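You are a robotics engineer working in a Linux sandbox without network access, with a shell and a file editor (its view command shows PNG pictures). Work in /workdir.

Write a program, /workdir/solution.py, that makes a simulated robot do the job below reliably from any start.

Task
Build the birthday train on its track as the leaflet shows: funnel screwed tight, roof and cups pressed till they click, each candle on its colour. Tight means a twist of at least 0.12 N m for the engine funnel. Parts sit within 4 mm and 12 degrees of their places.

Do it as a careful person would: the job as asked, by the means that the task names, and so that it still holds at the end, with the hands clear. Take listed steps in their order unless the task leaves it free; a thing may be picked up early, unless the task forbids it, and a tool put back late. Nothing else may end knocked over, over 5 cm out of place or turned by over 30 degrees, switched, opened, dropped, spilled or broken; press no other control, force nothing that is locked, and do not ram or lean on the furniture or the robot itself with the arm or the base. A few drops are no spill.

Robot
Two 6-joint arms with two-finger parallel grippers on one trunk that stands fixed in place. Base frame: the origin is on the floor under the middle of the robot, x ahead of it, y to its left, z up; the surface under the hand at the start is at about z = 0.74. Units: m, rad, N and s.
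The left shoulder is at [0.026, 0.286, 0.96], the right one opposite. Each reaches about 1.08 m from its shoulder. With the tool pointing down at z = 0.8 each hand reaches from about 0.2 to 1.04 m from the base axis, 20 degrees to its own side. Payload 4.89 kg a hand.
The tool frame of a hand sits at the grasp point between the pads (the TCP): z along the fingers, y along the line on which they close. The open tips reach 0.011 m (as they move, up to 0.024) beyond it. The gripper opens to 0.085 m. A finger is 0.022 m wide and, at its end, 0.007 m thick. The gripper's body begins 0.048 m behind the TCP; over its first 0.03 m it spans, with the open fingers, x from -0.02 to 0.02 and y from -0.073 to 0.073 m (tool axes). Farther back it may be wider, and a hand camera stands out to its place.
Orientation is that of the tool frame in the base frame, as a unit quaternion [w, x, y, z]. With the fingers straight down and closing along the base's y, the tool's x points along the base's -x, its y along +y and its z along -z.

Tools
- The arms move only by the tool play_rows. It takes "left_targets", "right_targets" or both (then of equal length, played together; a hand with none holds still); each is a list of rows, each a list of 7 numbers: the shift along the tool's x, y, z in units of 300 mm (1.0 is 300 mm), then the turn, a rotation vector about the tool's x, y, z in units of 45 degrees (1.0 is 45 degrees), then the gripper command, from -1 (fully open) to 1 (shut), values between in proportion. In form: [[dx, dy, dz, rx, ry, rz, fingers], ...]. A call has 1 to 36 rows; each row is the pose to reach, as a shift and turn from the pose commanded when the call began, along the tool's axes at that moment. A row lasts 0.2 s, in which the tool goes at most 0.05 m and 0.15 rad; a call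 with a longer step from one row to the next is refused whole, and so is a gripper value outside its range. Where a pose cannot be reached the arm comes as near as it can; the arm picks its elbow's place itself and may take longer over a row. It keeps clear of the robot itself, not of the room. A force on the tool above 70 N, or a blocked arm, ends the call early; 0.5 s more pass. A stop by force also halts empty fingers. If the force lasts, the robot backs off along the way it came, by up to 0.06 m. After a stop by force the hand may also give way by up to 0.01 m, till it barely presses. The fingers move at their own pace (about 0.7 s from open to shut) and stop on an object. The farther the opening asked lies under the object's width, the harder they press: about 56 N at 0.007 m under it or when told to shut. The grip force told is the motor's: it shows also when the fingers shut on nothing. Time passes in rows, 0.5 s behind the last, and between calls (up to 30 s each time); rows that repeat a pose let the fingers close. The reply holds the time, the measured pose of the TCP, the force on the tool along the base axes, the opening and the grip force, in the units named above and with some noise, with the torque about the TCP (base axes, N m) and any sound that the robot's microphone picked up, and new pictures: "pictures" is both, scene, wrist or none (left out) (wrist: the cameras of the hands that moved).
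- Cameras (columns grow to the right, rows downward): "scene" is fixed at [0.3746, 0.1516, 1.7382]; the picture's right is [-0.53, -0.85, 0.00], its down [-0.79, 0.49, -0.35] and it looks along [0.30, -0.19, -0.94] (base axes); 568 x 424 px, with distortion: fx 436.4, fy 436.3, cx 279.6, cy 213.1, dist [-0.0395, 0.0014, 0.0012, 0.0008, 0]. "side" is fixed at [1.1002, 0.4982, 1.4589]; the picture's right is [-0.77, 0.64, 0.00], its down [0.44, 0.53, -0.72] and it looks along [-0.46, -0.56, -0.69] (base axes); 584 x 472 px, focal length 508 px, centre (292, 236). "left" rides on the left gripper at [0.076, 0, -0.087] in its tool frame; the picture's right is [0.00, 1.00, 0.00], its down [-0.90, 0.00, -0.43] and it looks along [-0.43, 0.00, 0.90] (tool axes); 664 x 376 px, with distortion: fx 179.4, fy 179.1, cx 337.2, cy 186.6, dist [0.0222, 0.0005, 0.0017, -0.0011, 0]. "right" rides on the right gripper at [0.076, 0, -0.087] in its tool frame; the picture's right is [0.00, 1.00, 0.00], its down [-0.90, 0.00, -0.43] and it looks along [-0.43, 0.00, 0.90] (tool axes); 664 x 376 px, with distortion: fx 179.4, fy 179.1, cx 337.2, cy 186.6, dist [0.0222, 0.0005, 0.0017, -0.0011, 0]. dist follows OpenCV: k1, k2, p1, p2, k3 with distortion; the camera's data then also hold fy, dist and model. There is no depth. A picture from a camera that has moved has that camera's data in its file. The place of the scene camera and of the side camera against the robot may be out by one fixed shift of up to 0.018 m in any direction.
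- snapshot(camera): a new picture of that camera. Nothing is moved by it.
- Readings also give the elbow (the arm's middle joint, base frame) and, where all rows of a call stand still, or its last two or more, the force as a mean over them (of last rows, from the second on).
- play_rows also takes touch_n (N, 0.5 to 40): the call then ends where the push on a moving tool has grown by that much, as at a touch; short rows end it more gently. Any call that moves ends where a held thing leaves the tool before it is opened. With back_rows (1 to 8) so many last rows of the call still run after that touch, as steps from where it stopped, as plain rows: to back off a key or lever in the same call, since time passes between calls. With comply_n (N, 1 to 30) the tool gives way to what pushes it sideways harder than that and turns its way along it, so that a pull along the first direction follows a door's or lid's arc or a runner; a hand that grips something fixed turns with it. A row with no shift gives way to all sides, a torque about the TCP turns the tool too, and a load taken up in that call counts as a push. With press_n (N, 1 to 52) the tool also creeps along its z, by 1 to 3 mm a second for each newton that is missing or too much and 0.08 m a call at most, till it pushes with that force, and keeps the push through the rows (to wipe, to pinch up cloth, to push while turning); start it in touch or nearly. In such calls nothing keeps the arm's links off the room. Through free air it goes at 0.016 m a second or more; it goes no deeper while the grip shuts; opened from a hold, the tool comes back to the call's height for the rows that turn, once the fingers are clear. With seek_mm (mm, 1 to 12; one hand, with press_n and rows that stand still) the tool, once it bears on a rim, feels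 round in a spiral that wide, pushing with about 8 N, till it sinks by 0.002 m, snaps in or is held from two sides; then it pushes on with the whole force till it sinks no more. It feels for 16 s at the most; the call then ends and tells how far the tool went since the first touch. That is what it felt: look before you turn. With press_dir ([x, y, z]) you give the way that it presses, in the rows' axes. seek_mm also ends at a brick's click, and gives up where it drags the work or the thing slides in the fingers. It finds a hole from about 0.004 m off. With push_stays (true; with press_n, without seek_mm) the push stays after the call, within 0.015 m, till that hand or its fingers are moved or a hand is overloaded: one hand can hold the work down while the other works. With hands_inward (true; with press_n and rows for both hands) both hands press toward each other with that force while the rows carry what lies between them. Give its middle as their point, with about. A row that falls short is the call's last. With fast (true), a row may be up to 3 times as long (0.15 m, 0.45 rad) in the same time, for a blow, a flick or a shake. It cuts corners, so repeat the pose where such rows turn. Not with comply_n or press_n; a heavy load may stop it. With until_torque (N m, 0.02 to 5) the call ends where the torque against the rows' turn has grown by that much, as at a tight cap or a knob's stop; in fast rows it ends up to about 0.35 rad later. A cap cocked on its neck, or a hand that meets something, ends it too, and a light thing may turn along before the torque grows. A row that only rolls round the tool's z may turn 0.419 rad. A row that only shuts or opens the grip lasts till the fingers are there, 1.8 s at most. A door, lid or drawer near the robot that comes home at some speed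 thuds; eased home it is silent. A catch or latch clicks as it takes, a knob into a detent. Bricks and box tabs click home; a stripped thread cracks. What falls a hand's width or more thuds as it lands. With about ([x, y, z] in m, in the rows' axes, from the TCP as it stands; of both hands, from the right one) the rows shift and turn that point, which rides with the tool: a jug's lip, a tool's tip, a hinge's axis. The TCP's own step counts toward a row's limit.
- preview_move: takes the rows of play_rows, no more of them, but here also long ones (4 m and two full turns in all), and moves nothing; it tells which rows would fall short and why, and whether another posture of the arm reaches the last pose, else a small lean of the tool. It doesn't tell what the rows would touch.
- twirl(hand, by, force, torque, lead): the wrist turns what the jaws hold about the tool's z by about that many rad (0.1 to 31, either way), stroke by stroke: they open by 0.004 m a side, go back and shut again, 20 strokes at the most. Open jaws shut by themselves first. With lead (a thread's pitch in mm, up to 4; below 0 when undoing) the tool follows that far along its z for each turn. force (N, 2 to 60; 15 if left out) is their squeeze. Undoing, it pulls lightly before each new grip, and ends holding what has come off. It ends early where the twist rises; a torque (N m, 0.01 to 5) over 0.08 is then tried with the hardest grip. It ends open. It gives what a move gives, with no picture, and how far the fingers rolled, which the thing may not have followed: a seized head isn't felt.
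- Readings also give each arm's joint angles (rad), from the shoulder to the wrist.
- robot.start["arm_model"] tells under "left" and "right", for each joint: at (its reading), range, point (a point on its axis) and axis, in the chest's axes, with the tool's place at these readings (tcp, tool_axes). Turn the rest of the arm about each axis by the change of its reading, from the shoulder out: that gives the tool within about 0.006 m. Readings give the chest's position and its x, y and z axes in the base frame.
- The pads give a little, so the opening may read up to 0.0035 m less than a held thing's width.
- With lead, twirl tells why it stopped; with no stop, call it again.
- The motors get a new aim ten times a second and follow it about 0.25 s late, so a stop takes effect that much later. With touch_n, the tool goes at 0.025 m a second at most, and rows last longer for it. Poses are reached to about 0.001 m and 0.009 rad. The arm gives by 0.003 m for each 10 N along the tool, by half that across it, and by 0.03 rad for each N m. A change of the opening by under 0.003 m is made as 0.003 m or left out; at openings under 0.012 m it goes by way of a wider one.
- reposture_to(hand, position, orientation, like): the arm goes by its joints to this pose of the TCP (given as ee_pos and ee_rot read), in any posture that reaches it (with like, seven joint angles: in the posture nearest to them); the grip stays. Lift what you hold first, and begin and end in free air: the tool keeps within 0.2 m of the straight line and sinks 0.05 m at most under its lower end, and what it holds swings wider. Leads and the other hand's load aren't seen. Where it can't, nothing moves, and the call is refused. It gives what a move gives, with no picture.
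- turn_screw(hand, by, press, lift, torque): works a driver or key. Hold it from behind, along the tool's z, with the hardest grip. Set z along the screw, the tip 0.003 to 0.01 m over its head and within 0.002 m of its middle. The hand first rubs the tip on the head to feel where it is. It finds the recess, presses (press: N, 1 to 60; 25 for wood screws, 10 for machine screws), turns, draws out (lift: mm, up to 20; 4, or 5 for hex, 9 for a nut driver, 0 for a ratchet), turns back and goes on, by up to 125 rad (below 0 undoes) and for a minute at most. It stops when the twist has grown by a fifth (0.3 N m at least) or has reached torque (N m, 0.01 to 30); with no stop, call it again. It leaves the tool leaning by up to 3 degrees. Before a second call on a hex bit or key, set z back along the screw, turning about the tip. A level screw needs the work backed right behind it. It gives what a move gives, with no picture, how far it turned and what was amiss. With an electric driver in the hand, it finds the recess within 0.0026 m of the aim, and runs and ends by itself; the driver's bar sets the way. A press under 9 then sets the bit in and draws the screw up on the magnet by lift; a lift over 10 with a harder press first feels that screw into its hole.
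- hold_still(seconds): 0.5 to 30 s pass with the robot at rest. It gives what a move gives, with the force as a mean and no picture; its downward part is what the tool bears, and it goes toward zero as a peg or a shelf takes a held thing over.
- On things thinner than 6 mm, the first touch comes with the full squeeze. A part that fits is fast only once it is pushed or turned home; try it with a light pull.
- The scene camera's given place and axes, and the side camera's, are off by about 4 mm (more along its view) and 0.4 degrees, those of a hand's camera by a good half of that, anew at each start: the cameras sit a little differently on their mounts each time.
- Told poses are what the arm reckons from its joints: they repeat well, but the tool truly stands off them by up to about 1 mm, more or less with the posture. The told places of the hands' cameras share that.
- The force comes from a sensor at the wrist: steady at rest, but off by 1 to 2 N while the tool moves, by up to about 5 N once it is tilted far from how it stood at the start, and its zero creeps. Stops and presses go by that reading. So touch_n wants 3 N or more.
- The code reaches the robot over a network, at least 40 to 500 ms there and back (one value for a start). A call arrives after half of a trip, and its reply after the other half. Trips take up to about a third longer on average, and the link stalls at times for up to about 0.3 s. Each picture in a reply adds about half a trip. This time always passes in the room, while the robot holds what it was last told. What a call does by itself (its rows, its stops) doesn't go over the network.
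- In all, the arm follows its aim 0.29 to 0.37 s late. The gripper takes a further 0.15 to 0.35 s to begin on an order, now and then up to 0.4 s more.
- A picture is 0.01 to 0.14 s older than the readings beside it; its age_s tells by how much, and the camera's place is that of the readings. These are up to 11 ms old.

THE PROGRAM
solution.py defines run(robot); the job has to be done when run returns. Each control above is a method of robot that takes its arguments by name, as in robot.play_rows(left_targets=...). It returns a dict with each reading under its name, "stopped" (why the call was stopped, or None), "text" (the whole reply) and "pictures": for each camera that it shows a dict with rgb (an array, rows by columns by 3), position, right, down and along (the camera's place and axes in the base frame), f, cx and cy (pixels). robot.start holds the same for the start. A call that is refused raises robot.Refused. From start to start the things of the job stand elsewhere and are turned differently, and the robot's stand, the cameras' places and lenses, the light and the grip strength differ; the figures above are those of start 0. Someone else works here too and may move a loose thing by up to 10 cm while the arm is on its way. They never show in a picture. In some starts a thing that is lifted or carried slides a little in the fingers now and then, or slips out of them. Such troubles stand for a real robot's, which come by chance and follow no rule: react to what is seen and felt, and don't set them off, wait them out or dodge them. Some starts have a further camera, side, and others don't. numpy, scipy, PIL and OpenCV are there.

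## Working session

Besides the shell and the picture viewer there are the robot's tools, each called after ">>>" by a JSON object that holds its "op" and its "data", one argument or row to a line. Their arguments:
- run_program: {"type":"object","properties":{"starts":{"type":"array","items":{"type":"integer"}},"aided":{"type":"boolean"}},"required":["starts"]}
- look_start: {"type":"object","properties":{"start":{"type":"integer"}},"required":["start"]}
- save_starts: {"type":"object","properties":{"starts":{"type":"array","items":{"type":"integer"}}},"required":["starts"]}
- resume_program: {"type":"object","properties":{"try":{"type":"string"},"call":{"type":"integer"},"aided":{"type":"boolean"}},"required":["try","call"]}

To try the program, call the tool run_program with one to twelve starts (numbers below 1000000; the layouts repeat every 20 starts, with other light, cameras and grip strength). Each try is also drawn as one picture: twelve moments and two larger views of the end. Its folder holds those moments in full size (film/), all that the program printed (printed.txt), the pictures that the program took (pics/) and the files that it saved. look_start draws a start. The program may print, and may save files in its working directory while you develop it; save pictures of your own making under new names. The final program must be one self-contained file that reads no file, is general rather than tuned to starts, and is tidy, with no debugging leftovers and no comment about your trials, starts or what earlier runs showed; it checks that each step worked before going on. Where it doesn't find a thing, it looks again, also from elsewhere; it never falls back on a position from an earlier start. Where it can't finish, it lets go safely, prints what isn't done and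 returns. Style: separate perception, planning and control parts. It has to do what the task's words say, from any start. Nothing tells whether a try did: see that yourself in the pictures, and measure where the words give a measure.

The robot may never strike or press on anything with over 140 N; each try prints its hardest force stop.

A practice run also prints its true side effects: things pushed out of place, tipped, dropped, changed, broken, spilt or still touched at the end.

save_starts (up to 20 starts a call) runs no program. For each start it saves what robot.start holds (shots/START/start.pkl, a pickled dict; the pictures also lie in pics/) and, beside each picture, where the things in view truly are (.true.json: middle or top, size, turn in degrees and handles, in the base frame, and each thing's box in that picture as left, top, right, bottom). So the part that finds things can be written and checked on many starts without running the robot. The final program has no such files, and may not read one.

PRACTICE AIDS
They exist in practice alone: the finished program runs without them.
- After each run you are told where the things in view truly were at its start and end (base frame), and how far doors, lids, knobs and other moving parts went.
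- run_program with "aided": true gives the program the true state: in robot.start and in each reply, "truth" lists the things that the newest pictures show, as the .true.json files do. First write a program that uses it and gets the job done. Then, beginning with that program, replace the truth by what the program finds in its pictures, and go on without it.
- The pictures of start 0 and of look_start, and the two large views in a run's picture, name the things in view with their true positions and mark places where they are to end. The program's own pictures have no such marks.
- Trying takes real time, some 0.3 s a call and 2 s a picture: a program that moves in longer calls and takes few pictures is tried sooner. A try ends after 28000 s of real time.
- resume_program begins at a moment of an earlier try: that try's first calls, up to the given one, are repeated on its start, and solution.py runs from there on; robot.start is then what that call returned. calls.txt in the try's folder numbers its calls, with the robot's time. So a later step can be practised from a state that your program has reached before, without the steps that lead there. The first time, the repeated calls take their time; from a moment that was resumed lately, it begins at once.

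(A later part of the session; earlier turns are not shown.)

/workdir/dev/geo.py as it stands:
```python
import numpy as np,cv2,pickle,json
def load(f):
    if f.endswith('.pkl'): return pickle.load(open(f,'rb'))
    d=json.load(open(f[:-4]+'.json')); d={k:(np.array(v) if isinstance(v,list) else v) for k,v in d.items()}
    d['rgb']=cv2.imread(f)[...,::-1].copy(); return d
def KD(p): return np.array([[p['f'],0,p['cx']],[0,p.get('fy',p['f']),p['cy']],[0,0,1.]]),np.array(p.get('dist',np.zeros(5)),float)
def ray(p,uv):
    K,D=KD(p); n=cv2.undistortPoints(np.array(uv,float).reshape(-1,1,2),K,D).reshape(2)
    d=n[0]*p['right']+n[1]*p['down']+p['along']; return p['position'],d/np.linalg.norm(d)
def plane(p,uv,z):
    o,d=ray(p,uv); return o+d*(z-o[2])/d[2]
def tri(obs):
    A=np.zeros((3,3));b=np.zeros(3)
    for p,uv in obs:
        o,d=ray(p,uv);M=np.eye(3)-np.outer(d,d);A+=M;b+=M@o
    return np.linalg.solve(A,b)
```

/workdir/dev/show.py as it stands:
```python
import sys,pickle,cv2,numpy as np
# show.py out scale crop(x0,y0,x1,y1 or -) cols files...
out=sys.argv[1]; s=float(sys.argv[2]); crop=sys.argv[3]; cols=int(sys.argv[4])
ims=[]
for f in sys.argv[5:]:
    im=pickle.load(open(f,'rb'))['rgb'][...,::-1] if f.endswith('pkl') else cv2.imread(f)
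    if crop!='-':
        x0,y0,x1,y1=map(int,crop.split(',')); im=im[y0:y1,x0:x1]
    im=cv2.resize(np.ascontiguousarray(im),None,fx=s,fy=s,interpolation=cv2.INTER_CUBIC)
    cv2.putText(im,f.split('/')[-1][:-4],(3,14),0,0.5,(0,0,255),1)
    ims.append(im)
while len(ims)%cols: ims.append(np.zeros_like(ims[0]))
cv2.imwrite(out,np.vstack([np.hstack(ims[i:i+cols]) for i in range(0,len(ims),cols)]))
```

View /workdir/view/a.png

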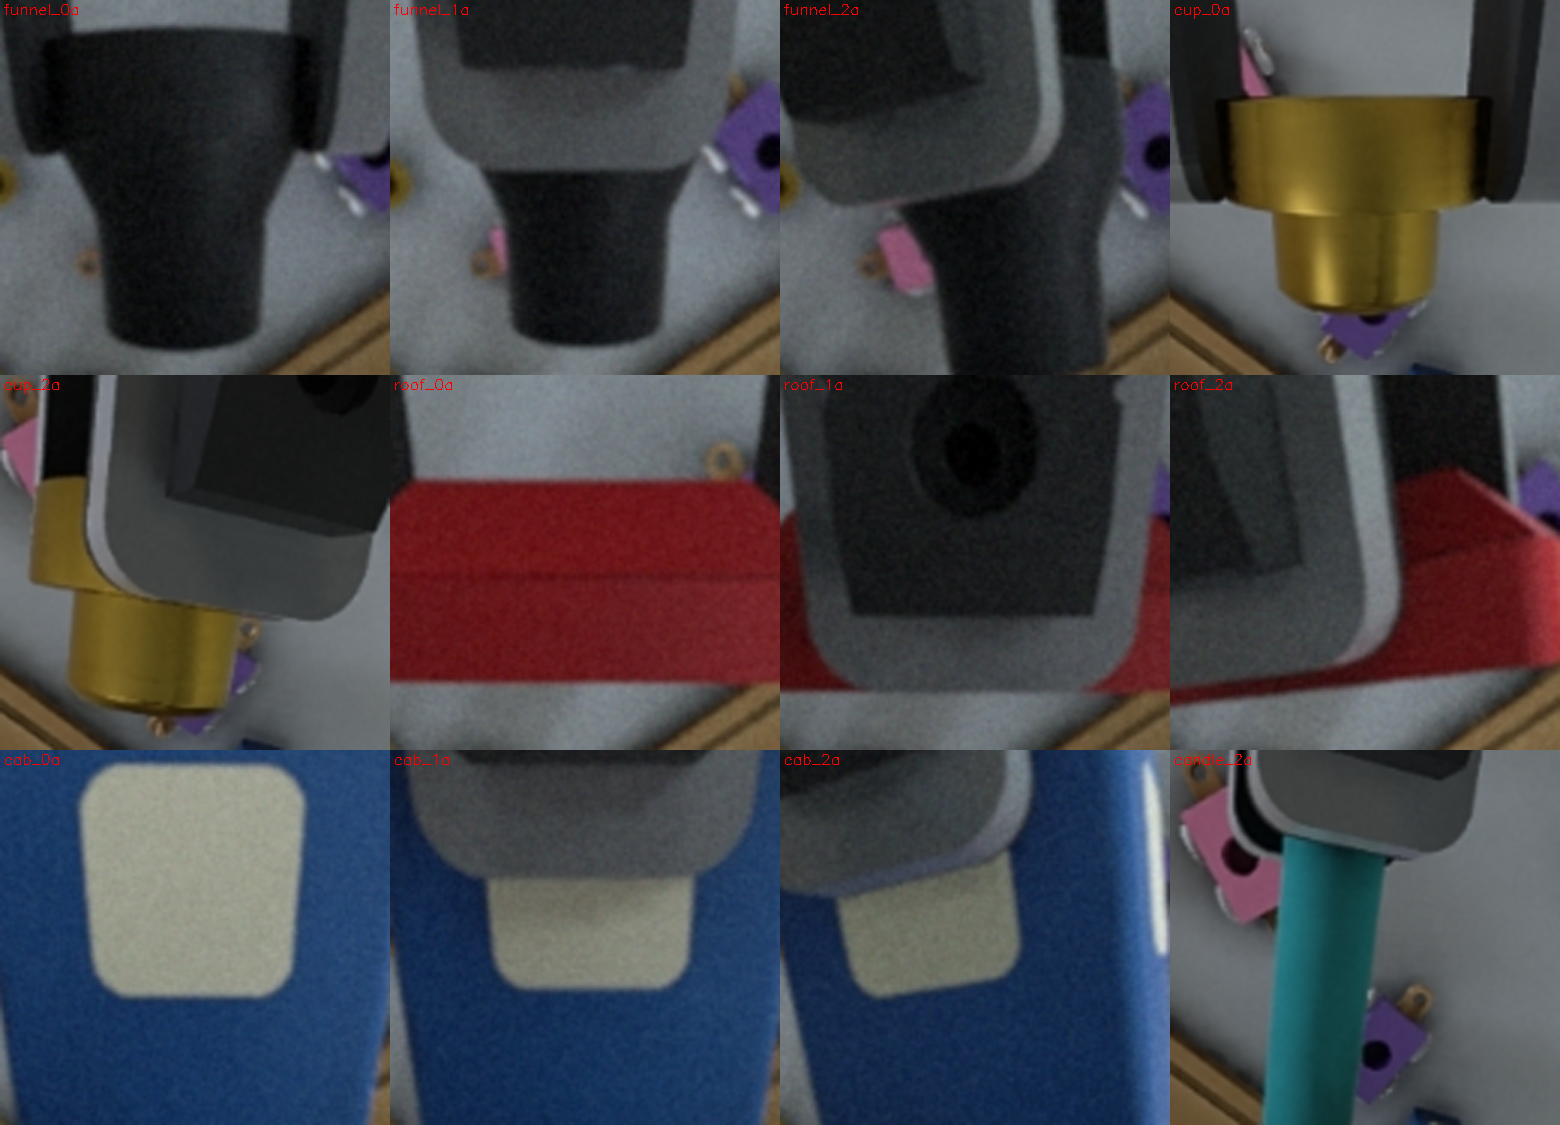

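View /workdir/view/b.png

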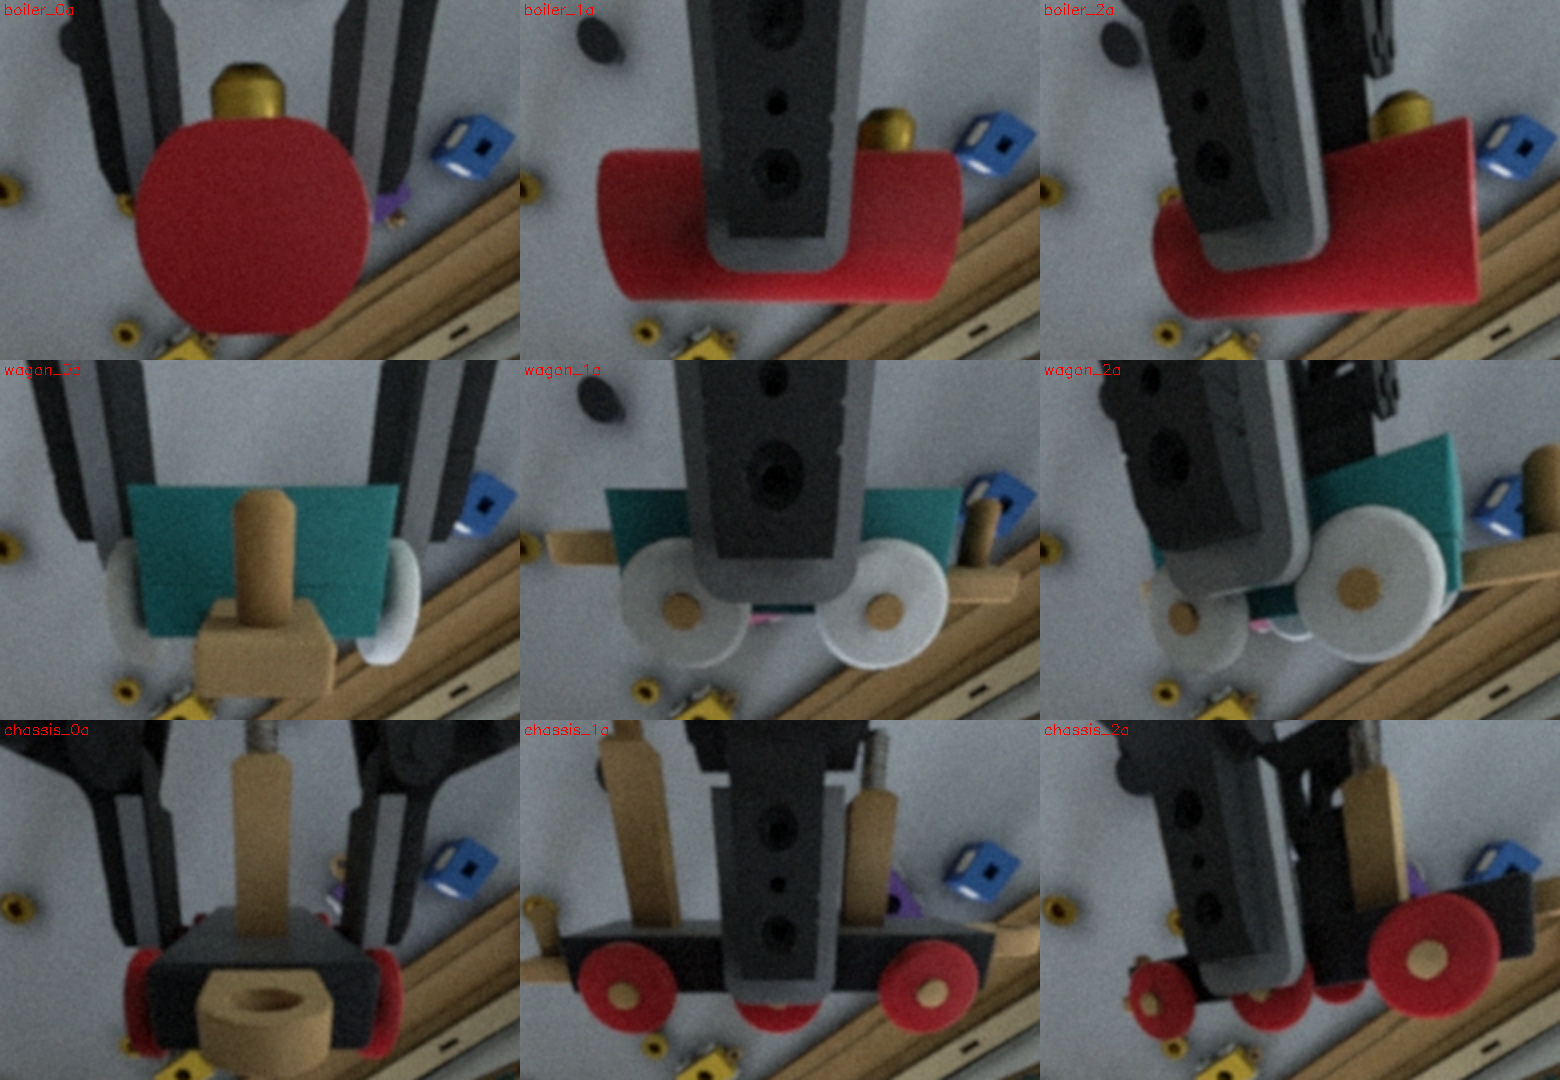

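```bash
cd /workdir; R=runs/004_start1; python3 dev/show.py view/a.png 2 207,0,467,230 3 $R/sun_1a.pkl $R/four_1a.pkl $R/candle_0a.pkl $R/cab_0a.pkl $R/roof_0a.pkl $R/roof_1a.pkl;  python3 dev/show.py view/b.png 2 237,110,437,290 4 $R/{funnel,roof,cab,boiler,wagon,chassis,sun,four,candle,cup}_h.pkl $R/{sun,candle}_g.pkl
```

```text
(no output)
```

View /workdir/view/a.png

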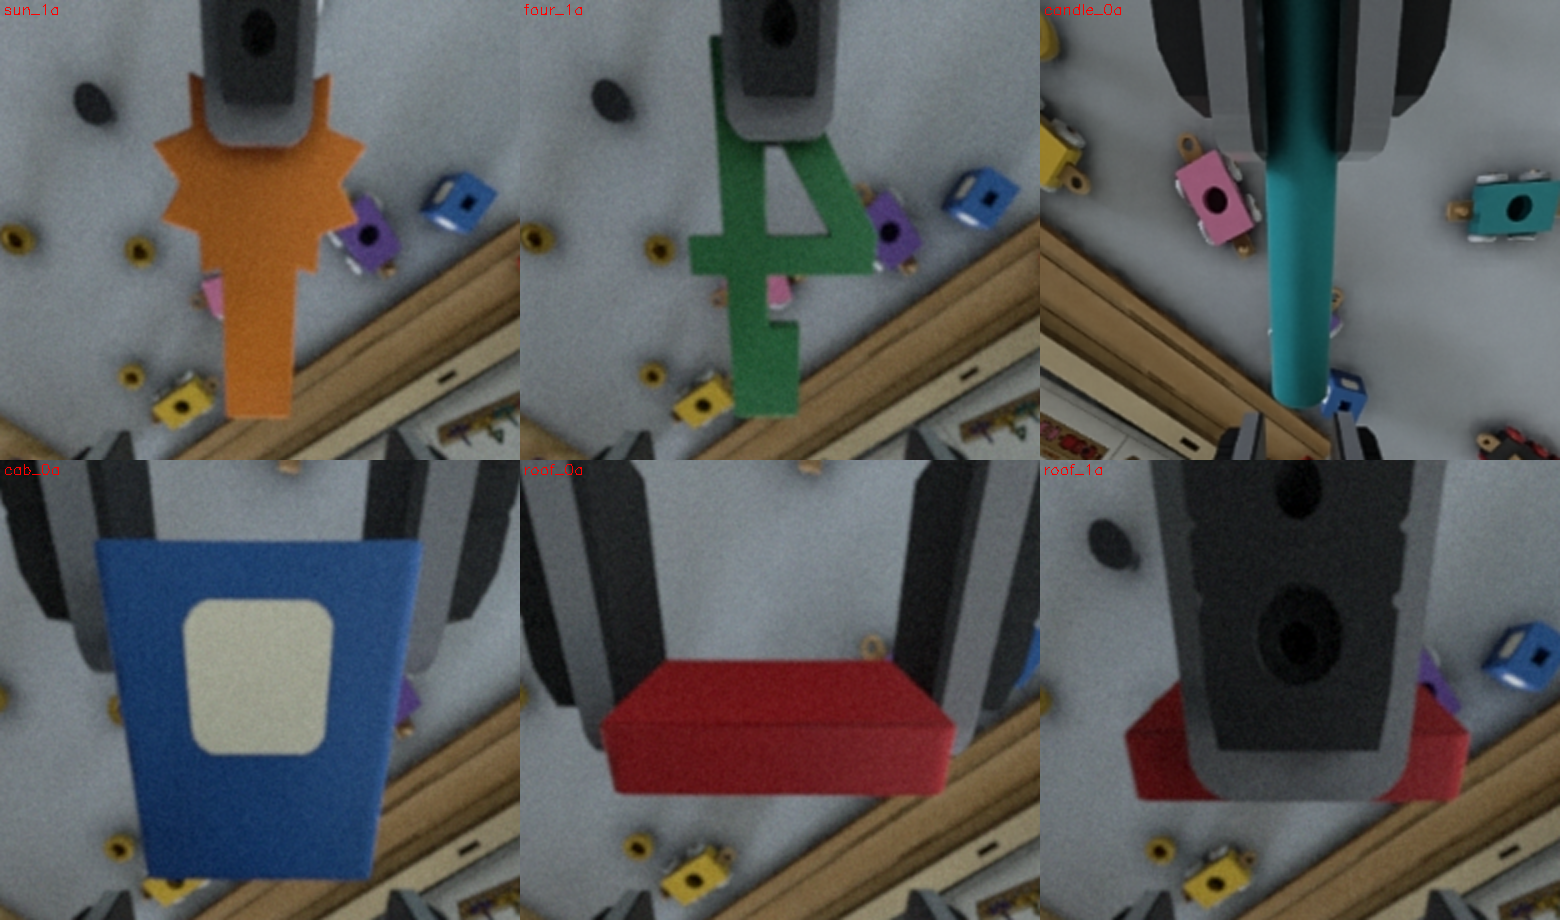

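View /workdir/view/b.png

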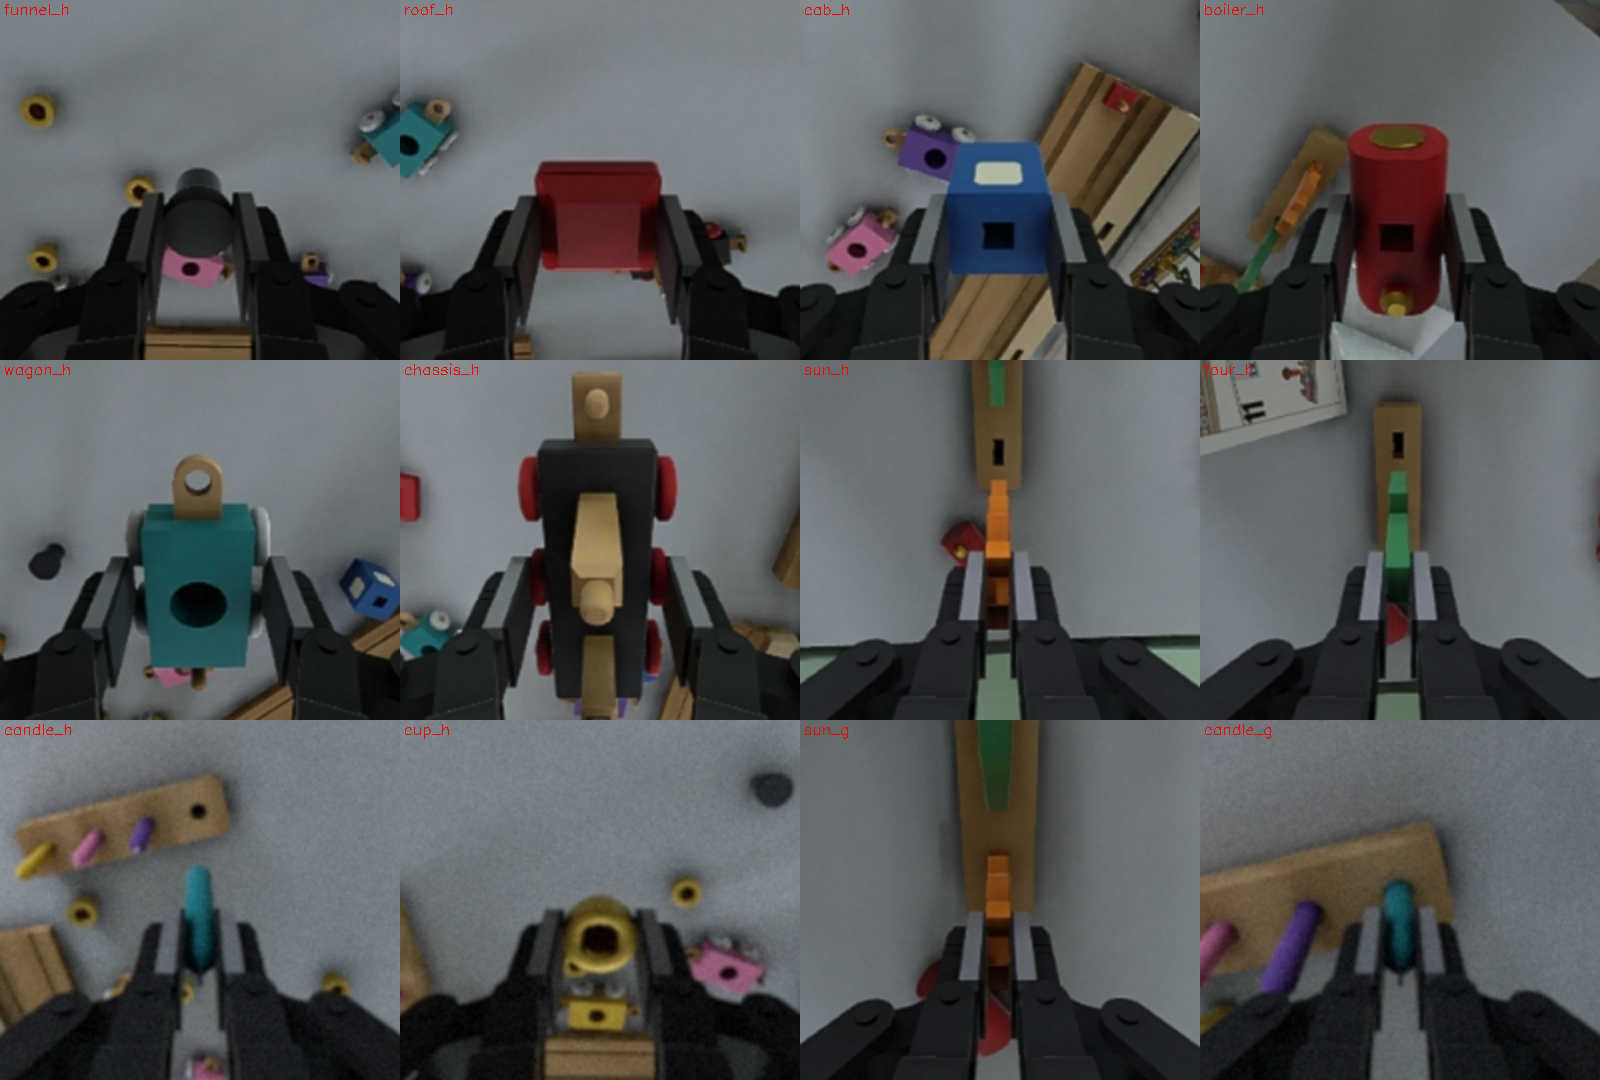

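```bash
cd /workdir; cat >> dev/geo.py <<'E'
def proj(p,P):
    P=np.asarray(P,float); Q=P.reshape(-1,3)-p['position']
    c=np.stack([Q@p['right'],Q@p['down'],Q@p['along']],-1); K,D=KD(p)
    return cv2.projectPoints(c,np.zeros(3),np.zeros(3),K,D)[0].reshape(P.shape[:-1]+(2,))
def ortho(p,o,u,v,ur,vr,s=6,gain=1.5,name='',tick=10):
    A,B=np.meshgrid(np.arange(ur[0],ur[1],1/s),np.arange(vr[1],vr[0],-1/s))
    uv=proj(p,np.array(o)+A[...,None]*np.array(u)/1000+B[...,None]*np.array(v)/1000).astype(np.float32)
    im=cv2.remap(p['rgb'][...,::-1].copy(),uv[...,0],uv[...,1],cv2.INTER_CUBIC)
    im=np.clip(255*(im/255*gain)**0.8,0,255).astype(np.uint8); g=im.copy()
    for a in range(int(np.ceil(ur[0]/tick)*tick),ur[1],tick):
        x=int((a-ur[0])*s); cv2.line(g,(x,0),(x,9999),(255,255,0),1); cv2.putText(im,str(a),(x+1,12),0,0.4,(0,0,255),1)
    for b in range(int(np.ceil(vr[0]/tick)*tick),vr[1],tick):
        y=int((vr[1]-b)*s); cv2.line(g,(0,y),(9999,y),(255,255,0),1); cv2.putText(im,str(b),(0,y-2),0,0.4,(0,0,255),1)
    im=cv2.addWeighted(im,.75,g,.25,0); cv2.putText(im,name,(30,30),0,0.5,(0,0,255),1); return im
def tile(ims,cols):
    h=max(i.shape[0] for i in ims); w=max(i.shape[1] for i in ims)
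    ims=[np.pad(i,((0,h-i.shape[0]),(0,w-i.shape[1]),(0,0))) for i in ims]
    while len(ims)%cols: ims.append(np.zeros_like(ims[0]))
    return np.vstack([np.hstack(ims[i:i+cols]) for i in range(0,len(ims),cols)])
E
python3 - <<'E'
import sys; sys.path.insert(0,'dev')
from geo import *
def side(nm,k,h,zt,off,ur,vr,s):
    p=load(f'runs/004_start1/{nm}_{k}a.pkl'); t,R=p[h+'_pose']
    n=R[:,k]*np.sign(R[2,k]); u=np.cross(-R[:,2],n)
    return ortho(p,t+R[:,2]*zt/1000+n*off/1000,u,-R[:,2],ur,vr,s,name=nm)
cv2.imwrite('view/a.png',np.hstack([side('sun',1,'left',98,4,(-30,30),(-5,100),8),side('four',1,'left',98,4,(-30,30),(-5,100),8),
  np.vstack([side('funnel',0,'left',43,0,(-20,20),(-5,35),12),side('cup',0,'right',35,0,(-20,20),(-5,25),12)])]))
cv2.imwrite('view/b.png',np.vstack([side('wagon',1,'left',35,0,(-75,75),(-5,35),9),side('chassis',1,'left',32,0,(-75,75),(-5,72),9)]))
E
```

```text
(no output)
```

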